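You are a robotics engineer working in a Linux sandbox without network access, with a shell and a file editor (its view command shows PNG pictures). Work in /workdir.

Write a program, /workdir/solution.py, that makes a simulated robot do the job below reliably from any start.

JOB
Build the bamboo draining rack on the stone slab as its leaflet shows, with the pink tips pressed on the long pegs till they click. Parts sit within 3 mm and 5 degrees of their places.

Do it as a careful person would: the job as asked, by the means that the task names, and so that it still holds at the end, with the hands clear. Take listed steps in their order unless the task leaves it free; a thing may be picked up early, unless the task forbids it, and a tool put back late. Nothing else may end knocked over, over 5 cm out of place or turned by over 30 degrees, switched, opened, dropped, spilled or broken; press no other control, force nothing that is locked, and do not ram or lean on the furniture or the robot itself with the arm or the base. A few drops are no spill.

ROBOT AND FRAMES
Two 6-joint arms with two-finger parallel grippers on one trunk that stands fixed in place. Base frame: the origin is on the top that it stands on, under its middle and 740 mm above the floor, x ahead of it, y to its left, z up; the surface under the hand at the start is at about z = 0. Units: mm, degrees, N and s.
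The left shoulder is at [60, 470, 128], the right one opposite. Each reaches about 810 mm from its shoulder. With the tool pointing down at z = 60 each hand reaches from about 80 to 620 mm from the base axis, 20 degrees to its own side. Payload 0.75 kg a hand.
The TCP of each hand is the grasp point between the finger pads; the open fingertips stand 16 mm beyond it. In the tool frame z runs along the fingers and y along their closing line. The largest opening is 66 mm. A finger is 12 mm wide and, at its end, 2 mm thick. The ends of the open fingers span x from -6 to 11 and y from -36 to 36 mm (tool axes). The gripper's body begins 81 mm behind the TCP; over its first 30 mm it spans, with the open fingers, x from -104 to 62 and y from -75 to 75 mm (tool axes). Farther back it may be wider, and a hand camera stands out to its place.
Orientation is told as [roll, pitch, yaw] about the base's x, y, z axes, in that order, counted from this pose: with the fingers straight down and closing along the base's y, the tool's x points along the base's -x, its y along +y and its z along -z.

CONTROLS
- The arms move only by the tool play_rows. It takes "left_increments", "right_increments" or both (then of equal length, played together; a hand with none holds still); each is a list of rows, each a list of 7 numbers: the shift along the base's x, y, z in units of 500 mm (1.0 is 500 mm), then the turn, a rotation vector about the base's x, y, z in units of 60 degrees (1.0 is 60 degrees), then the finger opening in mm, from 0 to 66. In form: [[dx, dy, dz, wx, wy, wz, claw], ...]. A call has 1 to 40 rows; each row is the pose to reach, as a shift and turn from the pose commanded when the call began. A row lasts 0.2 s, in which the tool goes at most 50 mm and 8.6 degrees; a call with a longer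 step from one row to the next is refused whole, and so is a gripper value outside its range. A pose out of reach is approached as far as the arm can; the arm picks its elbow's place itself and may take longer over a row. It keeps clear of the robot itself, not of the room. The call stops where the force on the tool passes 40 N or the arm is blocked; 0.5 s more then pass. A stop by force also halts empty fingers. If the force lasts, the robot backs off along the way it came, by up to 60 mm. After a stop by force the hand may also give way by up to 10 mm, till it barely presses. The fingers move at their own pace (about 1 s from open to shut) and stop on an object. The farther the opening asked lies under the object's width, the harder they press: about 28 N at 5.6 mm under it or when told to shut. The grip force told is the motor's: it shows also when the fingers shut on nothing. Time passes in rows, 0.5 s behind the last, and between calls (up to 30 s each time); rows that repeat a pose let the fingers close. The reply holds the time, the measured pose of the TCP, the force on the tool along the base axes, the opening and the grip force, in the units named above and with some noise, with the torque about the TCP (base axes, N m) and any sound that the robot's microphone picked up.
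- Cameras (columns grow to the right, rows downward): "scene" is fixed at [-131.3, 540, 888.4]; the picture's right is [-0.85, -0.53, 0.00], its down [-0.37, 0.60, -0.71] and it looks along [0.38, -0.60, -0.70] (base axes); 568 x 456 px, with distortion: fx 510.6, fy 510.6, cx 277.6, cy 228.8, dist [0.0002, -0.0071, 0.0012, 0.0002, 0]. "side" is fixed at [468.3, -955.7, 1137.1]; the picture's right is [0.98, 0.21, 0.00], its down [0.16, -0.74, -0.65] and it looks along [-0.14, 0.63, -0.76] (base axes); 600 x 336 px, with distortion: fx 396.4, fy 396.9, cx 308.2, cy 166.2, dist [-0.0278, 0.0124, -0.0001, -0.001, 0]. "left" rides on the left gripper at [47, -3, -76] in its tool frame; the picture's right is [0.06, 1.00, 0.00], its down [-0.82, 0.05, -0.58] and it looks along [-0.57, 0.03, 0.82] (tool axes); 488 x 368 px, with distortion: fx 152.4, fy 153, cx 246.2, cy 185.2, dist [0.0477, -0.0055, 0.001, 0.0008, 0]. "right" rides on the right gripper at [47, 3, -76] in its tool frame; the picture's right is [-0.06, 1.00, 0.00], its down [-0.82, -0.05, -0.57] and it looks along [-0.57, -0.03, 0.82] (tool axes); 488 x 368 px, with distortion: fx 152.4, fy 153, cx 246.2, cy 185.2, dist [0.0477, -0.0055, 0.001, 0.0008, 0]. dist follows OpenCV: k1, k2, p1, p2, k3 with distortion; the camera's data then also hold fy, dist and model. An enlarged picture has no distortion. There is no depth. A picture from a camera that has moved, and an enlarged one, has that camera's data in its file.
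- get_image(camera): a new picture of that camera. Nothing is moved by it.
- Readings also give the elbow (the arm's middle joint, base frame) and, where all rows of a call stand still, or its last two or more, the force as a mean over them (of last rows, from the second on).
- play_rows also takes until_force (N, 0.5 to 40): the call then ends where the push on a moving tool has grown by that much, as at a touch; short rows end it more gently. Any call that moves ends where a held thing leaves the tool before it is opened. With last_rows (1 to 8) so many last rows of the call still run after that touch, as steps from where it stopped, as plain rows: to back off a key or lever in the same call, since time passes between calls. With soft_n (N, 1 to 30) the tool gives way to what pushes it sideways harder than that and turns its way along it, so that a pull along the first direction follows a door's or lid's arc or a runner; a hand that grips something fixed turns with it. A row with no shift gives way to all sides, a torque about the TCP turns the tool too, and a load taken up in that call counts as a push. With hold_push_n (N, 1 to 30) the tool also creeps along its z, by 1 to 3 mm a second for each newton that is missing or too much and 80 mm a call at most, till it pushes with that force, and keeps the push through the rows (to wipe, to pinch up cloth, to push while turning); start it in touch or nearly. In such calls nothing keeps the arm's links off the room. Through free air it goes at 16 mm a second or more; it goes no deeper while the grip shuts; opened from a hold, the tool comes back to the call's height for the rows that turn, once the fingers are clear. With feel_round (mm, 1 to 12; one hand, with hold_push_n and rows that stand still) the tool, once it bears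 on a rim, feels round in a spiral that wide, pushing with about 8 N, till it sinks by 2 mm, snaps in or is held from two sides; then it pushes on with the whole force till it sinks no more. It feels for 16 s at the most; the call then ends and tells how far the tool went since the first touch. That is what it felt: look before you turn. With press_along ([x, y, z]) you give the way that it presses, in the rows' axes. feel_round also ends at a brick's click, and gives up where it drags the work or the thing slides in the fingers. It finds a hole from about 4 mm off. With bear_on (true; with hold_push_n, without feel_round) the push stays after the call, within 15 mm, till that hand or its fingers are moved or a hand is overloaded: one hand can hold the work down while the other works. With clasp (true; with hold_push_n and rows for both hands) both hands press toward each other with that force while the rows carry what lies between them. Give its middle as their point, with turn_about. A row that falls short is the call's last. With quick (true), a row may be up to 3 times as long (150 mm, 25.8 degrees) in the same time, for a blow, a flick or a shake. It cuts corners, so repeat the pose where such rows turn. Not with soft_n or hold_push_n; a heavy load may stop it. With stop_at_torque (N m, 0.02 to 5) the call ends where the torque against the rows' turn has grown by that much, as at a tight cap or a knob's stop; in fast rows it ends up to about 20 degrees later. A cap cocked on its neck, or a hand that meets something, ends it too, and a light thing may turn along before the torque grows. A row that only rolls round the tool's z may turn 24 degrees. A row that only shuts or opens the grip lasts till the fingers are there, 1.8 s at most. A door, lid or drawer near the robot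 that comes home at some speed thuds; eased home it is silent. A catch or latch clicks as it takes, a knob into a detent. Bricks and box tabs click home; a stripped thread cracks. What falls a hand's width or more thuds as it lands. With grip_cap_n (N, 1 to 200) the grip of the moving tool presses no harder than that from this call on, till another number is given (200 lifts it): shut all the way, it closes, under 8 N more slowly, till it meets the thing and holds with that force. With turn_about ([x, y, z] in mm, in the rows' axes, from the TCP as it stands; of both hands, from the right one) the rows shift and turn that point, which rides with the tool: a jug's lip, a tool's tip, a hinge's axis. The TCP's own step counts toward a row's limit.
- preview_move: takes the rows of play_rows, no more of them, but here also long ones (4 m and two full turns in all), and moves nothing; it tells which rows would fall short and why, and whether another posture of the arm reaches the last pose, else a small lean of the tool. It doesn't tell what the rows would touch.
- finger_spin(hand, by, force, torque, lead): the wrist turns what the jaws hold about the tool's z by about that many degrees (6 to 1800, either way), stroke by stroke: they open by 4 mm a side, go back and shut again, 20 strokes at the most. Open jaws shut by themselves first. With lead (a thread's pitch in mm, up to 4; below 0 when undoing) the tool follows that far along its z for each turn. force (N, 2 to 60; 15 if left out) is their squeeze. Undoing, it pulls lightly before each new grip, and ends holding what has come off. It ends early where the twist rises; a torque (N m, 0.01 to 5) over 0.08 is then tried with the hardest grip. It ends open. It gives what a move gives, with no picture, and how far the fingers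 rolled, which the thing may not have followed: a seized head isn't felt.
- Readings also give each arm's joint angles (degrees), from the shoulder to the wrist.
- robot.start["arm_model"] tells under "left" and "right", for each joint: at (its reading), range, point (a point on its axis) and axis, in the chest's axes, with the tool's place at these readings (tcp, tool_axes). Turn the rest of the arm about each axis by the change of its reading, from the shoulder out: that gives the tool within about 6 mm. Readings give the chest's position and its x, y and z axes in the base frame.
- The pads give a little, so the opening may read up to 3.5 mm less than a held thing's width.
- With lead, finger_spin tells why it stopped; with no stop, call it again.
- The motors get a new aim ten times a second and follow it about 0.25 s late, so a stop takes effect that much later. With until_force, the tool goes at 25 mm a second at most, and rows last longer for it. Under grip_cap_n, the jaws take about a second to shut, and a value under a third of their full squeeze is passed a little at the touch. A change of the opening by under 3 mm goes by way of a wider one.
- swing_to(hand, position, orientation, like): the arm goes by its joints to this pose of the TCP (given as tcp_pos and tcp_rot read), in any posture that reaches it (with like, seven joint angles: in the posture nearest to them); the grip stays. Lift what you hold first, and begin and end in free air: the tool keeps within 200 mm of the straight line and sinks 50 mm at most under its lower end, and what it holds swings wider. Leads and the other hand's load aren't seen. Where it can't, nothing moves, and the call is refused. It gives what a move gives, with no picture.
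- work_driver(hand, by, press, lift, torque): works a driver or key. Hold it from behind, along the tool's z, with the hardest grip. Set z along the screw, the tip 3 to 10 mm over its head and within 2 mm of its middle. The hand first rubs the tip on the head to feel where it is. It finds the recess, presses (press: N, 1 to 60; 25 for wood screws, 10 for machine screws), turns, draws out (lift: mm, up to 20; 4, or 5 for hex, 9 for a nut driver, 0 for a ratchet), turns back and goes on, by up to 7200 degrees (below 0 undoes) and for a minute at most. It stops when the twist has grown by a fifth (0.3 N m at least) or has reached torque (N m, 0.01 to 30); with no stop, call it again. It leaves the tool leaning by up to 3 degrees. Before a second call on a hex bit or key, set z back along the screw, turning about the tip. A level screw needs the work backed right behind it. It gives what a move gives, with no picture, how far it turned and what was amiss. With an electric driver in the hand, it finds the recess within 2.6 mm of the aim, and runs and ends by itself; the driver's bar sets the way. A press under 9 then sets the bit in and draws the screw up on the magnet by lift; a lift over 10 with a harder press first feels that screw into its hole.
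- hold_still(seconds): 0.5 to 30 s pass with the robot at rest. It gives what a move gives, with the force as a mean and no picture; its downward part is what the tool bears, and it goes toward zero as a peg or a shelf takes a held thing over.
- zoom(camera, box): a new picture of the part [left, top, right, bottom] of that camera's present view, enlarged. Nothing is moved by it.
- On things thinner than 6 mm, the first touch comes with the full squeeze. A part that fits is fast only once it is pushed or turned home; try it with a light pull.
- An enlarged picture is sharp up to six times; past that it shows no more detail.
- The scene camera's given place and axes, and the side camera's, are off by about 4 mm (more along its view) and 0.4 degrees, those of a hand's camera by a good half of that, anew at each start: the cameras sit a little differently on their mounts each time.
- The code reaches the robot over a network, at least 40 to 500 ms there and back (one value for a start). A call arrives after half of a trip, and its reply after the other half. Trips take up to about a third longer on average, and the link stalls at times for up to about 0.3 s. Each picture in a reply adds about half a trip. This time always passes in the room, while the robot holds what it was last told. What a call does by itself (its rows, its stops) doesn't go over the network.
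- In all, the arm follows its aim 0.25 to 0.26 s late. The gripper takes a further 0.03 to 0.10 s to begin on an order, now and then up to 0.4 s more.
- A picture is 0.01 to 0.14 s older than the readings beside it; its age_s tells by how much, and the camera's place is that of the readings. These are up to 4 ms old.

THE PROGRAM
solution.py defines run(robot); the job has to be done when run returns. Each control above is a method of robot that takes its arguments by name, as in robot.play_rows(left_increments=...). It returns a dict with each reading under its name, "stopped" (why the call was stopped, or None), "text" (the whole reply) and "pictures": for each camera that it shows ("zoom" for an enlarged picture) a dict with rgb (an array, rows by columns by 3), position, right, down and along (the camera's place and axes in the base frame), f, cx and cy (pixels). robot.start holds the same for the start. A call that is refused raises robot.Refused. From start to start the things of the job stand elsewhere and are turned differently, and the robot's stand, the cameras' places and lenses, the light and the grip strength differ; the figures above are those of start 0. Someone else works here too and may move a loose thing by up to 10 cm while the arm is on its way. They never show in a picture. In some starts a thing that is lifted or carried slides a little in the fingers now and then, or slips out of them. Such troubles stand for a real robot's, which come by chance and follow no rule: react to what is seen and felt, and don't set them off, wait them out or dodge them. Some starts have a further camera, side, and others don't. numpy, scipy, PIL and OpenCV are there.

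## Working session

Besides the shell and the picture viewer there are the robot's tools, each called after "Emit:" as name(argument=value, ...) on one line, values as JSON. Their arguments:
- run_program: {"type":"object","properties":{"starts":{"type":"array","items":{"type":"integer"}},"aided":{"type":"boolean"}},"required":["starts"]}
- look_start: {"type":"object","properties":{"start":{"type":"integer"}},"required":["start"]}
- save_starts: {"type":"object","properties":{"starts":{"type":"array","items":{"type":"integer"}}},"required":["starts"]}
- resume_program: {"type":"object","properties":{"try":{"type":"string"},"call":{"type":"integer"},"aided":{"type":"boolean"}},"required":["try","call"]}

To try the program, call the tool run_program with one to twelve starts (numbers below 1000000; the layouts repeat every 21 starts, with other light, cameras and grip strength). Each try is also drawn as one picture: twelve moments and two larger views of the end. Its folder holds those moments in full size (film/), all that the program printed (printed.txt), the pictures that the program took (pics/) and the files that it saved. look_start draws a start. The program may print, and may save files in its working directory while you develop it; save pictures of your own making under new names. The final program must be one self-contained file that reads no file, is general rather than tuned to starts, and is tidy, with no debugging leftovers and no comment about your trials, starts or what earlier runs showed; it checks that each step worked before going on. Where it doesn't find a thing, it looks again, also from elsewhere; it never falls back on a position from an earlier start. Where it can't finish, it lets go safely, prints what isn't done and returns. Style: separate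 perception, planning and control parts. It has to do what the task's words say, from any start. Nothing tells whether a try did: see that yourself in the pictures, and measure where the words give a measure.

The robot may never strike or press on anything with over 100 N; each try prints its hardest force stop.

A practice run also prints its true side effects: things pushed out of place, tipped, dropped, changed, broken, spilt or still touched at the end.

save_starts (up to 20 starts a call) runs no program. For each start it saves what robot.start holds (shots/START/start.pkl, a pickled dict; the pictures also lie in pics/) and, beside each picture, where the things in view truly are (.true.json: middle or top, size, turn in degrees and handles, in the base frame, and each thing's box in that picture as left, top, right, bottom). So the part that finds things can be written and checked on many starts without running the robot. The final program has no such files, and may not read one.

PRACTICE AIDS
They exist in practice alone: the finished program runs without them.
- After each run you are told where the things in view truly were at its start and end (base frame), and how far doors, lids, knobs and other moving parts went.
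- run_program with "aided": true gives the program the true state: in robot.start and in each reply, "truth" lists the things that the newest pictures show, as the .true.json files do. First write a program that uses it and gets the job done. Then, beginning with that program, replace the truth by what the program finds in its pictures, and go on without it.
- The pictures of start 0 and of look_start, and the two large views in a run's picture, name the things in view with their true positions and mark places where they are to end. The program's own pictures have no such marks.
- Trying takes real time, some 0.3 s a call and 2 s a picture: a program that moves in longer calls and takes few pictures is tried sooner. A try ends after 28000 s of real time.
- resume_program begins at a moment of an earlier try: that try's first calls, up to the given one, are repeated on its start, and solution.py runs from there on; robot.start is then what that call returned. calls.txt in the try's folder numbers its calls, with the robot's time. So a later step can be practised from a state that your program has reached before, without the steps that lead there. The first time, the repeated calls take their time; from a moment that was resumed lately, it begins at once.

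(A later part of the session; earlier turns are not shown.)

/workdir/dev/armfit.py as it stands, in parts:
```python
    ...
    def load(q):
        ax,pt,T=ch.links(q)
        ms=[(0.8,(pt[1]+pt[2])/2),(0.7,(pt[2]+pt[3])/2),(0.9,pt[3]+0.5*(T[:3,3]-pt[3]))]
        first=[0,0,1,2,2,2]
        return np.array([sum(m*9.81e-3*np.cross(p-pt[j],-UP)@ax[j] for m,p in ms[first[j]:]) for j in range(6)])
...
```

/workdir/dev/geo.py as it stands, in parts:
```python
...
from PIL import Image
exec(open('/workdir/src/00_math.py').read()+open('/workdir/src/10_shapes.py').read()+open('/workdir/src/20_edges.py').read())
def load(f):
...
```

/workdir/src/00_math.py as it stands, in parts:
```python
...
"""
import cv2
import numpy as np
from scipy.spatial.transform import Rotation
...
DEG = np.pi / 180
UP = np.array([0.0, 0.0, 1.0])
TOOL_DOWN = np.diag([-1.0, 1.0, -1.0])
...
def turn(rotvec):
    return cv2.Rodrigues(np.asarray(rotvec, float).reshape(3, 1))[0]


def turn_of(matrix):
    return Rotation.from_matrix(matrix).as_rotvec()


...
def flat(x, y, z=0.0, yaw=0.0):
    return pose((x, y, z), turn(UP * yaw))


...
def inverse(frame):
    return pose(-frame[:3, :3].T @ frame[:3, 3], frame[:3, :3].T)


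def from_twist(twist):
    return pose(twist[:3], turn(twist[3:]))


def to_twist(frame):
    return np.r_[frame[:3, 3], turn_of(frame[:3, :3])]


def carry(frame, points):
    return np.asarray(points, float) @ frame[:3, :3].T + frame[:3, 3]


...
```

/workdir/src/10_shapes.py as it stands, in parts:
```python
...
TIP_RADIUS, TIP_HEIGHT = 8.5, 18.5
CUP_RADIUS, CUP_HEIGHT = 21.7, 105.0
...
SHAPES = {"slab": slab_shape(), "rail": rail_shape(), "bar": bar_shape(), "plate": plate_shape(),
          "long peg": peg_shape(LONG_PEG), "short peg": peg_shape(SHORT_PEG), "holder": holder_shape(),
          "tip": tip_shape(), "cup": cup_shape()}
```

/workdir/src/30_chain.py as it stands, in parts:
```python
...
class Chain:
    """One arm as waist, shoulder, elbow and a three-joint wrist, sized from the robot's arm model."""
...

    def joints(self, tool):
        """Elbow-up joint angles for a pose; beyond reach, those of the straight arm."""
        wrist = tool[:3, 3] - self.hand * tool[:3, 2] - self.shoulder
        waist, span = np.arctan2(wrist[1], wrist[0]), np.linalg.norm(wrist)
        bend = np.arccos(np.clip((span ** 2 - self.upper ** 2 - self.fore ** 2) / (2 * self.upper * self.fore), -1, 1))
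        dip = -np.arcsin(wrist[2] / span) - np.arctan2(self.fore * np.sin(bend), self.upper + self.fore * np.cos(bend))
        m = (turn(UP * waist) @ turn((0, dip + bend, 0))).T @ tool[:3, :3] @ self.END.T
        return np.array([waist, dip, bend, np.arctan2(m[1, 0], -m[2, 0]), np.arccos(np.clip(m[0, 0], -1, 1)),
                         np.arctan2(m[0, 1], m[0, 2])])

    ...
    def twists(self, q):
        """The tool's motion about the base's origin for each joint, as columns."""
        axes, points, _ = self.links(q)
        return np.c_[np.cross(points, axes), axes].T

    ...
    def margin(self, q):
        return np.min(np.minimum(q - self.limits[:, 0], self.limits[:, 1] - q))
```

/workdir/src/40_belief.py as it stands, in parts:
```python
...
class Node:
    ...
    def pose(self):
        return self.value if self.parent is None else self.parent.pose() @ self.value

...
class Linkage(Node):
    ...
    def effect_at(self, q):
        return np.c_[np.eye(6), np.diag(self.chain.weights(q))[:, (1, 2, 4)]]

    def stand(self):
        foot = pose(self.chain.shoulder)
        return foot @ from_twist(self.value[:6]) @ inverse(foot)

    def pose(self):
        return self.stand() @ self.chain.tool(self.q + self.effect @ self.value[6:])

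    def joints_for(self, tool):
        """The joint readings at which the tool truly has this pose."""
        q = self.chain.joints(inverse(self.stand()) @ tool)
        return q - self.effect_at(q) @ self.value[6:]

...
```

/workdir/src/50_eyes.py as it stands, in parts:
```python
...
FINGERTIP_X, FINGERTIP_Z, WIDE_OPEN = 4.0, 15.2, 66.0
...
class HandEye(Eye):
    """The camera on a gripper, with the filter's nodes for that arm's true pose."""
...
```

View /tmp/m.png

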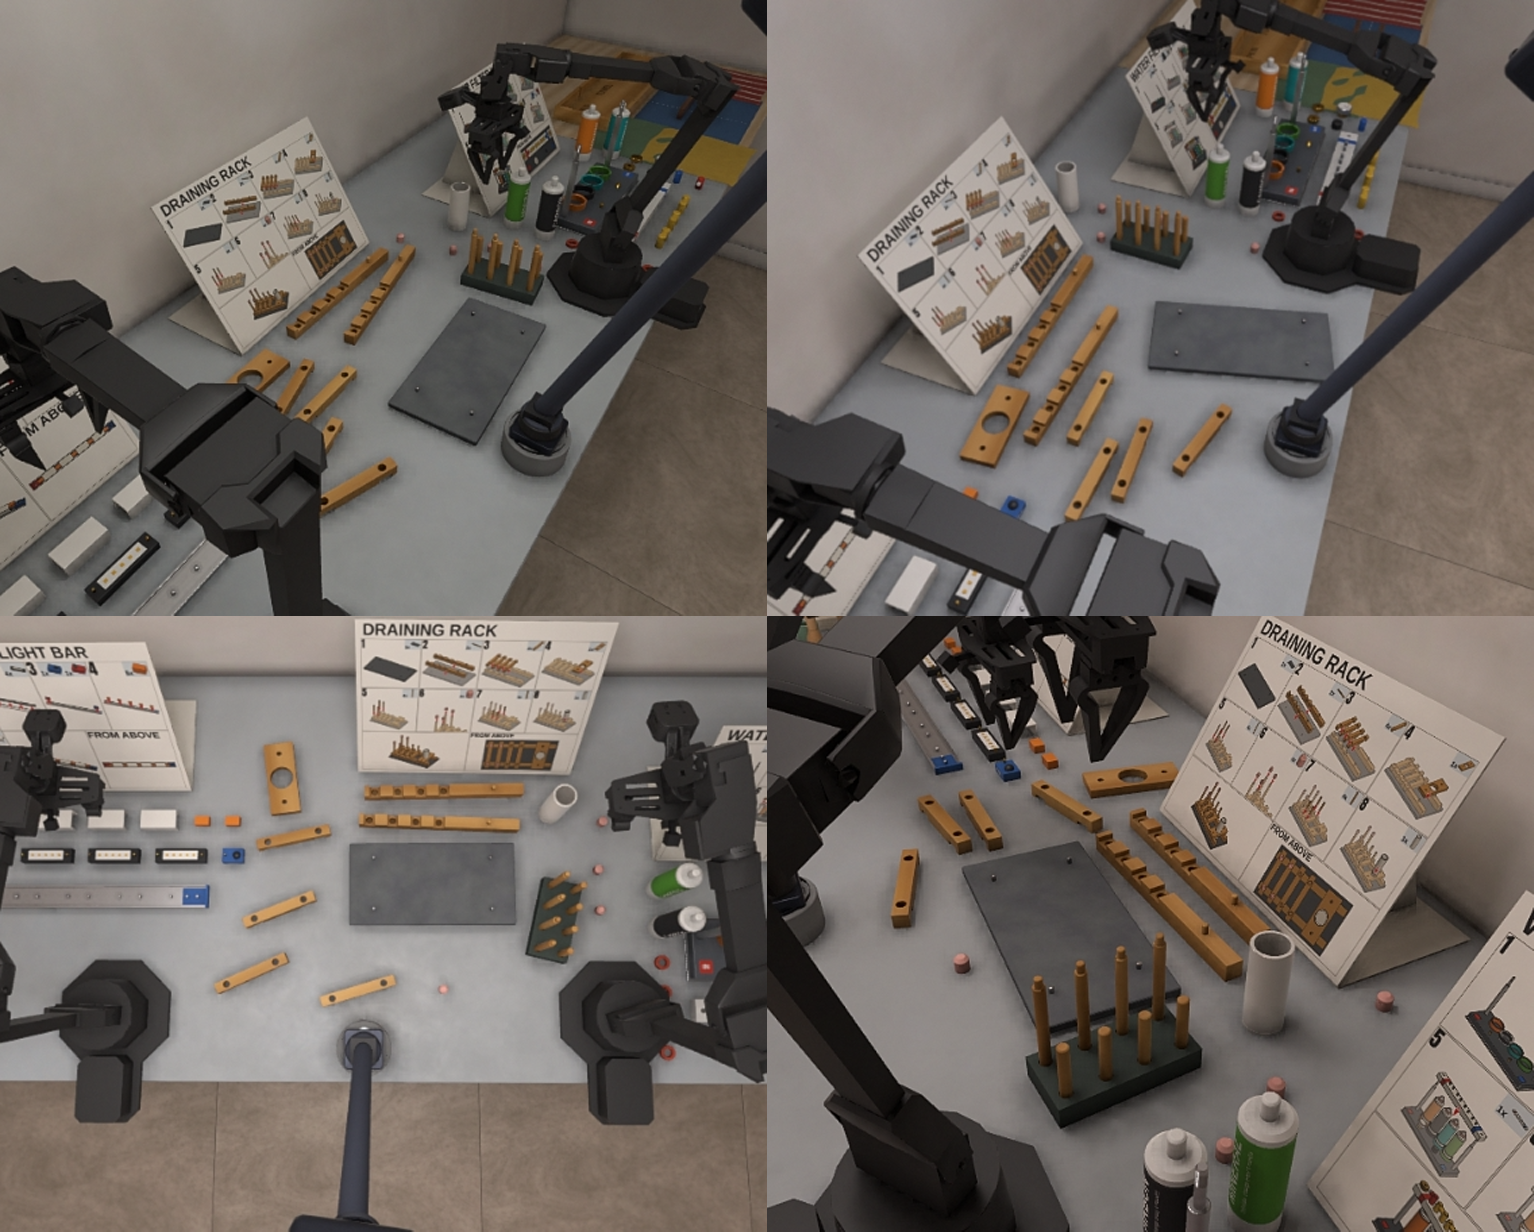

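```bash
cd /workdir; cat > src/60_room.py <<'E'

# ======================================================================== planning: room to move

def box_points(low, high, step):
    """Points on the faces of a box."""
    axes = [np.linspace(a, b, int(np.ceil((b - a) / step)) + 1) for a, b in zip(low, high)]
    grid = np.stack(np.meshgrid(*axes), -1).reshape(-1, 3)
    return grid[np.any(((grid == low) | (grid == high)) & (np.array(high) > low), 1)]


def finger_points():
    """One finger in slices, in tool axes, with y counted from its pad."""
    levels, slices = (-81, -57, -42, FINGERTIP_Z), []
    bounds = ((-27.5, -27.5, -22, -1), (7, 7, 5.8, 0), (24, 24, 24.5, 9), (42, 32.5, 31.5, 2))
    for z in (FINGERTIP_Z, 8, 0, -10, -20, -31, -42, -57, -70):
        x0, y0, x1, y1 = (np.interp(z, levels, bound) for bound in bounds)
        slices.append(box_points((x0, y0, z), (x1, y1, z), 8))
    return np.vstack(slices)


FINGER_POINTS = finger_points()
BODY_POINTS = np.vstack([box_points((-104, -75, -111), (62, 75, -81), 15), box_points((30, -25, -81), (64, 25, -66), 12),
                         box_points((-45, -45, -230), (45, 45, -130), 25)])


def gripper_points(opening):
    finger = FINGER_POINTS + (0, opening / 2, 0)
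    return np.vstack([finger, finger * (1, -1, 1), BODY_POINTS])


def raised(frame, height):
    return pose(UP * height) @ frame


class Terrain:
    """The height of everything on the table, on a grid, grown sideways by several margins."""

    CELL, CORNER, SIZE = 3.0, np.array([-240.0, -780.0]), (360, 520)
    MARGINS, WEIGHTS = (3, 6, 9, 15, 24), np.array([20, 5, 2, 0.7, 0.3])

    def __init__(self, solids, clutter):
        height = np.zeros(self.SIZE, np.float32)
        for corners in sorted(solids, key=lambda corners: corners[:, 2].max()):
            outline = np.rint(16 * (corners[:, 1::-1] - self.CORNER[::-1]) / self.CELL).astype(np.int32)
            cv2.fillConvexPoly(height, cv2.convexHull(outline), float(corners[:, 2].max()), cv2.LINE_8, 4)
        height = np.maximum(height, clutter)
        sizes = [2 * int(margin / self.CELL) + 1 for margin in self.MARGINS]
        self.grown = np.array([cv2.dilate(height, cv2.getStructuringElement(cv2.MORPH_ELLIPSE, (n, n))) for n in sizes])

    def depths(self, points):
        """For each margin, how far the lowest of the points lies under the terrain."""
        cells = np.clip(np.rint((points[:, :2] - self.CORNER) / self.CELL).astype(int), 0, np.array(self.SIZE) - 1)
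        return np.max(self.grown[:, cells[:, 0], cells[:, 1]] - points[:, 2], 1)

    def crowding(self, points):
        """Nought where the points have room, more as they come near things or into them."""
        return float(self.WEIGHTS @ np.clip(self.depths(points) / 12, 0, 3))

    def lift(self, points):
        """How far the points have to rise to pass well over everything."""
        return float(self.depths(points)[-1]) + 16


def column(x, y, radius, low, high):
    angles = np.arange(12) * 30 * DEG
    return np.array([(x + radius * np.cos(a), y + radius * np.sin(a), z) for a in angles for z in (low, high)])


def solids_of(thing):
    """A thing as convex pieces, each given by its corners in the base frame."""
    pieces = [box_points(low, high, 1e3) for low, high in thing.shape.boxes]
    pieces += [column(x, y, max(r0, r1), z0, z1) for x, y, r0, z0, r1, z1, _ in thing.shape.cones]
    return [carry(thing.pose(), piece) for piece in pieces]


def route(arm, terrain, points, goal):
    """True tool poses to a goal: straight up, across above everything, straight down."""
    start = arm.tool()
    first, last = arm.joints_for(start), arm.joints_for(goal)
    sweep = np.linalg.norm(carry(goal, points) - carry(start, points), axis=1).max()
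    count = int(max(sweep / 36, np.abs(last - first).max() / (7 * DEG))) + 1
    tools = [start] + [arm.tool_at(first + (last - first) * i / count) for i in range(1, count)] + [goal]
    for _ in range(2):
        levels = np.array([tool[2, 3] + terrain.lift(carry(tool, points)) for tool in tools])
        levels[[0, -1]] = np.maximum(levels[[0, -1]], (start[2, 3], goal[2, 3]))
        levels = np.maximum(levels, np.maximum(np.r_[levels[1:], levels[-1]], np.r_[levels[0], levels[:-1]]))
        levels = np.minimum(np.maximum.accumulate(levels), np.maximum.accumulate(levels[::-1])[::-1])
        tools = [arm.chain.within_reach(raised(tool, min(level, 330) - tool[2, 3])) for tool, level in zip(tools, levels)]
    return rise(arm, start, tools[0][2, 3]) + tools + rise(arm, goal, tools[-1][2, 3])[::-1] + [goal]


def rise(arm, tool, level):
    """Poses from just above the tool's up to a level, in steps that start gently."""
    height = level - tool[2, 3]
    steps = [step for step in (6, 16, 32, 55, 85, 120, 160, 200, 240, 280) if step < height] + [height] * (height > 3)
    return [arm.chain.within_reach(raised(tool, step)) for step in steps]
E
cat > src/65_grasps.py <<'E'

# ======================================================================== planning: grasps

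# How a kind of part is held: fingertip height over its foot, its width, the opening to go round it,
# offsets along it, tilts about the closing line (degrees), and how many turns leave it looking the same.
Hold = namedtuple("Hold", "height width opening offsets tilts symmetry")
HOLDS = {"rail": Hold(5, 22, 42, (18,), (0, 15, -15), 1),
         "bar": Hold(5, 20, 40, (0, 16, -16), (0, 15, 30, -15), 2),
         "plate": Hold(3.5, 58, WIDE_OPEN, (0,), (0, 15, 30, -15), 2),
         "long peg": Hold(92, 12, 28, (0,), (0, 12, 24, 34), 24),
         "short peg": Hold(54, 12, 28, (0,), (0, 12, 24, 34), 24),
         "tip": Hold(4, 2 * TIP_RADIUS, 34, (0,), (0, 12, 24, 34), 24),
         "cup": Hold(78, 2 * CUP_RADIUS, 62, (0,), (0, 12, 24, 34), 24)}
FAR, HOVER = 1e3, 25.0

# A way to move a part: the arm, the tool's pose in the part's frame, and the turn that the part ends with.
Move = namedtuple("Move", "cost arm thing grasp spin")


def grasp_of(hold, offset, tilt, yaw):
    fingertips = flat(0, 0, hold.height, yaw) @ pose((offset, 0, 0), turn((0, -tilt * DEG, 0)) @ TOOL_DOWN)
    return fingertips @ pose((-FINGERTIP_X, 0, -FINGERTIP_Z))


def outline_points(shape):
    """Points round a part, in its own frame."""
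    return box_points(shape.low, shape.high, 12)


def awkwardness(chain, tool):
    """Nought for an easy posture, FAR for one that the arm can't hold steadily."""
    stretch, q = chain.stretch(tool), chain.joints(tool)
    wrist = tool[:3, 3] - chain.hand * tool[:3, 2] - chain.shoulder
    if stretch > 0.95 or chain.margin(q) < 4 * DEG or q[4] < 18 * DEG or abs(q[3]) > 100 * DEG or np.hypot(*wrist[:2]) < 120:
        return FAR
    return (max(0, stretch - 0.87) / 0.04) ** 2 + max(0, 1 - chain.margin(q) / (20 * DEG)) + 0.4 * abs(q[3]) + 0.1 * abs(q[5])


class Planner:
    """Chooses arms, grasps and resting places."""

    def __init__(self, arms, scene):
        self.arms, self.scene = arms, scene
        self.fixtures = [column(0, 0, 60, 0, 90), column(0, 0, 28, 0, 320)]
        for arm in arms:
            x, y, z = arm.chain.shoulder
            self.fixtures += [column(x, y, 105, 0, 20), column(x, y, 70, 0, z)]

    def terrain(self, without=None):
        things = [thing for thing in self.scene.belief.things if thing is not without]
        return Terrain(self.fixtures + [solid for thing in things for solid in solids_of(thing)], self.scene.clutter())

    @staticmethod
    def costs(arm, terrain, kind, frame):
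        """The cost of each grasp of a part at a pose, by style (offset and tilt) and by yaw."""
        hold, shape = HOLDS[kind], SHAPES[kind]
        yaws = np.arange(max(hold.symmetry, 2)) * 2 * np.pi / max(hold.symmetry, 2)
        grasps = [[grasp_of(hold, offset, tilt, yaw) for yaw in yaws] for offset in hold.offsets for tilt in hold.tilts]
        table = np.full((len(grasps), len(yaws)), FAR)
        if np.linalg.norm(frame[:2, 3] - arm.chain.shoulder[:2]) > 760:
            return table, grasps, yaws
        gripper, own = gripper_points(hold.opening), carry(frame, outline_points(shape))
        for style, index in np.ndindex(*table.shape):
            tool = frame @ grasps[style][index]
            cost = awkwardness(arm.chain, tool)
            if cost < FAR:
                points = carry(tool, gripper)
                lift = max(terrain.lift(np.vstack([points, own])), shape.high[2] - hold.height + HOVER)
                short = arm.chain.stretch(raised(tool, lift)) - 0.95
                table[style, index] = cost + terrain.crowding(points) + (max(short, 0) / 0.02) ** 2
        styles = [abs(offset) / 25 + (tilt / 26) ** 2 + 0.6 * (tilt < 0) for offset in hold.offsets for tilt in hold.tilts]
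        return table + np.array(styles)[:, None] / 2, grasps, yaws

    @staticmethod
    def join(arm, thing, here, there):
        """The cheapest move from the costs of its two ends."""
        (first, grasps, yaws), last = here, there[0]
        total = first[:, :, None] + last[:, None, :]
        if HOLDS[thing.kind].symmetry == 1:
            total = total + FAR * (1 - np.eye(len(yaws)))
        style, start, end = np.unravel_index(np.argmin(total), total.shape)
        return Move(total[style, start, end], arm, thing, grasps[style][start], yaws[end] - yaws[start])

    def moves(self, things, frames):
        """For each goal pose, the best move there of each of the things by each arm, cheapest first."""
        kind, around, found = things[0].kind, self.terrain(), [[] for _ in frames]
        starts = [self.terrain(thing) for thing in things]
        for arm in self.arms:
            ends = [self.costs(arm, starts[0] if len(things) == 1 else around, kind, frame) for frame in frames]
            for thing, terrain in zip(things, starts):
                here = self.costs(arm, terrain, kind, thing.pose())
                for options, there in zip(found, ends):
                    options.append(self.join(arm, thing, here, there))
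        return [sorted(options, key=lambda move: move.cost) for options in found]

    def detour(self, thing, goal):
        """A free place on the table from which the part can go on to its goal: total cost, move and pose."""
        terrain, kind = self.terrain(thing), thing.kind
        starts = [self.costs(arm, terrain, kind, thing.pose()) for arm in self.arms]
        ends = [self.costs(arm, terrain, kind, goal) for arm in self.arms]
        giver, taker = (int(np.argmin([table.min() for table, _, _ in tables])) for tables in (starts, ends))
        shoulders = np.array([self.arms[index].chain.shoulder[:2] for index in (giver, taker)])
        spots = np.mgrid[90:560:20, -440:441:20].reshape(2, -1).T
        spots = spots[np.argsort(np.abs(np.linalg.norm(spots[:, None] - shoulders, axis=2) - 380).max(1))]
        outline, best, tried = outline_points(thing.shape), (FAR, None, None), 0
        for x, y in spots[:400]:
            for yaw in np.arange(0, 180, 30 if HOLDS[kind].symmetry <= 2 else 180) * DEG:
                frame = flat(x, y, 0, yaw)
                if tried < 30 and terrain.depths(carry(frame, outline))[-2] < 1:
                    tried += 1
                    rests = [self.costs(self.arms[index], terrain, kind, frame) for index in (giver, taker)]
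                    move = self.join(self.arms[giver], thing, starts[giver], rests[0])
                    total = move.cost + self.join(self.arms[taker], thing, rests[1], ends[taker]).cost
                    total += 1.5 * (terrain.depths(carry(frame, outline))[-1] > 1)
                    best = min(best, (total, move, frame), key=lambda option: option[0])
        return best
E
python3 - <<'E'
p='/workdir/src/00_math.py'; s=open(p).read()
s=s.replace("import cv2\n","from collections import namedtuple\n\nimport cv2\n",1)
open(p,'w').write(s)
p='/workdir/src/30_chain.py'; s=open(p).read()
s=s.replace('''    def joints(self, tool):''','''    def within_reach(self, tool):
        """The pose itself, or one drawn in level toward the shoulder till the arm is a little bent."""
        wrist = tool[:3, 3] - self.hand * tool[:3, 2] - self.shoulder
        most = np.sqrt(max((0.98 * (self.upper + self.fore)) ** 2 - wrist[2] ** 2, 1))
        return pose(np.r_[wrist[:2] * min(most / np.hypot(*wrist[:2]) - 1, 0), 0]) @ tool

    def joints(self, tool):''')
open(p,'w').write(s)
p='/workdir/src/40_belief.py'; s=open(p).read()
s=s.replace('''    def joints_for(self, tool):
        """The joint''','''    def tool_at(self, q):
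        return self.stand() @ self.chain.tool(q + self.effect_at(q) @ self.value[6:])

    def joints_for(self, tool):
        """The joint''')
open(p,'w').write(s)
E
cat > src/70_arm.py <<'E'

# ======================================================================== control: one arm

FRICTION = np.array([0.27, 0.7, -0.6, 0.7, 0.3, 0.45]) * DEG
STIFFNESS = np.array([60e3, 250e3, 220e3, 12e3, 40e3, 12e3])
ROW_SHIFT, ROW_TURN, MOST_ROWS = 45.0, 8.0 * DEG, 40


class Trouble(Exception):
    """A step didn't work out."""


def reading(reply, side):
    rotation = Rotation.from_euler("xyz", reply[side + "_tcp_rot"], degrees=True).as_matrix()
    return pose(reply[side + "_tcp_pos"], rotation @ TOOL_DOWN)


def shaking(sizes):
    """Joint offsets that swing to and fro across the friction band, so that the joints follow their aim."""
    return (np.asarray(sizes) * (-1.0) ** np.arange(len(sizes))[::-1])[:, None] * FRICTION


class Sag:
    """Learns, for each joint, how far it rests from its command: a drifting offset and a part due to weight."""

    def __init__(self, chain):
        self.chain = chain
        self.value = np.zeros((6, 2))
        self.cov = np.tile(np.diag(np.square([0.4 * DEG, 0.1 * DEG])), (6, 1, 1))

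    def features(self, q):
        weights = self.chain.weights(q)
        return np.c_[np.ones(6), weights - (0, 6, 4, 0, 0, 0)]

    def at(self, q):
        return np.sum(self.value * self.features(q), 1)

    def loosen(self, angle):
        self.cov[:, 0, 0] += angle ** 2

    def learn(self, q, miss):
        features = self.features(q)
        lever = np.einsum("jab,jb->ja", self.cov, features)
        gain = lever / (np.sum(lever * features, 1) + (0.07 * DEG) ** 2)[:, None]
        self.value += gain * np.clip(miss, -1.2 * DEG, 1.2 * DEG)[:, None]
        self.cov -= gain[:, :, None] * lever[:, None, :]
        self.loosen(0.04 * DEG)


class Arm:
    """Drives one soft arm to true poses."""

    SETTLE = np.linspace(1.7, 0.5, 10)

    def __init__(self, robot, belief, side):
        self.robot, self.side = robot, side
        self.chain = Chain(robot.start["arm_model"][side], np.array(robot.start["chest position"]))
        self.command = reading(robot.start, side)
        self.eye = HandEye(robot, belief, side, self.chain, self.command)
        self.hand, self.linkage, self.sag = self.eye.hand, self.eye.linkage, Sag(self.chain)
        self.reply, self.grip, self.held = robot.start, WIDE_OPEN, None
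        self.aim = self.linkage.q

    def tool(self):
        return self.hand.pose()

    def width(self):
        return self.reply[self.side + "_grip_width"]

    def force(self):
        return np.array(self.reply.get(self.side + "_mean force", self.reply[self.side + "_wrist_force"]))

    def joints_for(self, tool):
        return self.linkage.joints_for(tool @ inverse(self.hand.value))

    def tool_at(self, q):
        return self.linkage.tool_at(q) @ self.hand.value

    def bearing(self, point, force):
        """The joint offsets that make the arm push with a force at a point."""
        return self.chain.twists(self.linkage.q).T @ np.r_[force, np.cross(point, force)] / STIFFNESS

    def play(self, joints):
        """Commands these joint readings, one a row, with further rows between those that lie far apart."""
        commands, last = [], self.chain.joints(self.command)
        for aim in joints:
            q = aim + self.sag.at(aim)
            step = to_twist(inverse(self.chain.tool(last)) @ self.chain.tool(q))
            count = int(max(np.linalg.norm(step[:3]) / ROW_SHIFT, np.linalg.norm(step[3:]) / ROW_TURN) * 1.05) + 1
            commands += [self.chain.tool(last + (q - last) * (i + 1) / count) for i in range(count)]
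            last = q
        for batch in np.array_split(commands, (len(commands) - 1) // MOST_ROWS + 1):
            rows = [np.r_[(c[:3, 3] - self.command[:3, 3]) / 500, turn_of(c[:3, :3] @ self.command[:3, :3].T) / (60 * DEG),
                          self.grip].tolist() for c in batch]
            self.reply = self.robot.play_rows(**{self.side + "_increments": rows})
            self.command, self.aim = batch[-1], joints[-1]
            self.eye.follow(reading(self.reply, self.side), self.width())
            if self.reply["stopped"]:
                self.command, self.aim = reading(self.reply, self.side), self.linkage.q
                raise Trouble(f"the {self.side} arm was stopped: {self.reply['stopped']}")

    def follow(self, tools, shake=0.0, settle=False):
        """Goes through true poses; to settle, it shakes the friction out at the last and learns the sag there."""
        joints = [self.joints_for(tool) for tool in tools]
        self.sag.loosen(min(0.3 * np.abs(joints[-1] - self.aim).max(), 0.15 * DEG))
        sizes = np.r_[np.full(len(joints), shake), self.SETTLE[:len(self.SETTLE) * settle], 0]
        joints = np.array(joints + [joints[-1]] * (len(sizes) - len(joints)))
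        self.play(joints + shaking(sizes))
        if settle:
            self.sag.learn(joints[-1], joints[-1] - self.linkage.q)

    def glide(self, tool, step=8.0, settle=True):
        """A short, straight move with the friction shaken out on the way."""
        start = self.tool()
        twist = to_twist(inverse(start) @ tool)
        count = int(max(np.linalg.norm(twist[:3]) / step, np.linalg.norm(twist[3:]) / (3 * DEG))) + 1
        self.follow([start @ from_twist(twist * (i + 1) / count) for i in range(count)], 1.5, settle)

    def set_grip(self, opening):
        self.grip = float(opening)
        self.play([self.aim] * 3)

    def relax(self):
        """Takes the push out of the joints."""
        self.play([self.linkage.q] * 2)
E
cat > /tmp/t2.py <<'E'
exec(open('/workdir/dev/lib.py').read())
S=pickle.load(open('/workdir/shots/0/start.pkl','rb'))
ch=Chain(S['arm_model']['right'],np.array(S['chest position']))
print(ch.upper,ch.fore,ch.hand,ch.limits/DEG)
for p in ((300,-400,30),(300,-140,30),(350,0,30),(200,-300,250)):
    q=ch.joints(pose(p,TOOL_DOWN)); print(q/DEG,ch.weights(q),ch.stretch(pose(p,TOOL_DOWN)))
    J=ch.twists(q); dq=J.T@np.r_[-UP,np.cross(p,-UP)]/STIFFNESS; print('  per N',ch.tool(q+dq)[:3,3]-p)
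E
python3 /tmp/t2.py
```

```text
305.9385232362868 300.00243332346486 199.7354750663988 [[-174.99  175.01]
 [-182.8    -8.8 ]
 [  -9.2   166.8 ]
 [-175.01  174.99]
 [-105.04  125.96]
 [-174.94  175.06]]
[ 16.27 -84.59 127.13  -0.    47.46  16.27] [0.   3.34 2.76 0.   0.   0.  ] 0.4452887218923227
  per N [-0.48 -0.14 -0.47]
[ 53.98 -59.48  92.12  -0.    57.36  53.98] [0.   6.27 3.16 0.   0.   0.  ] 0.6939264189426335
  per N [-0.34 -0.47 -0.95]
[ 58.33 -32.29  44.16  -0.    78.13  58.33] [ 0.    8.84  3.67 -0.    0.   -0.  ] 0.9266724423206819
  per N [-0.3  -0.48 -1.61]
[  50.55 -104.91   99.92   -0.     94.99   50.55] [0.   2.16 3.74 0.   0.   0.  ] 0.6433852391324592
  per N [-0.08 -0.1  -0.6 ]
```

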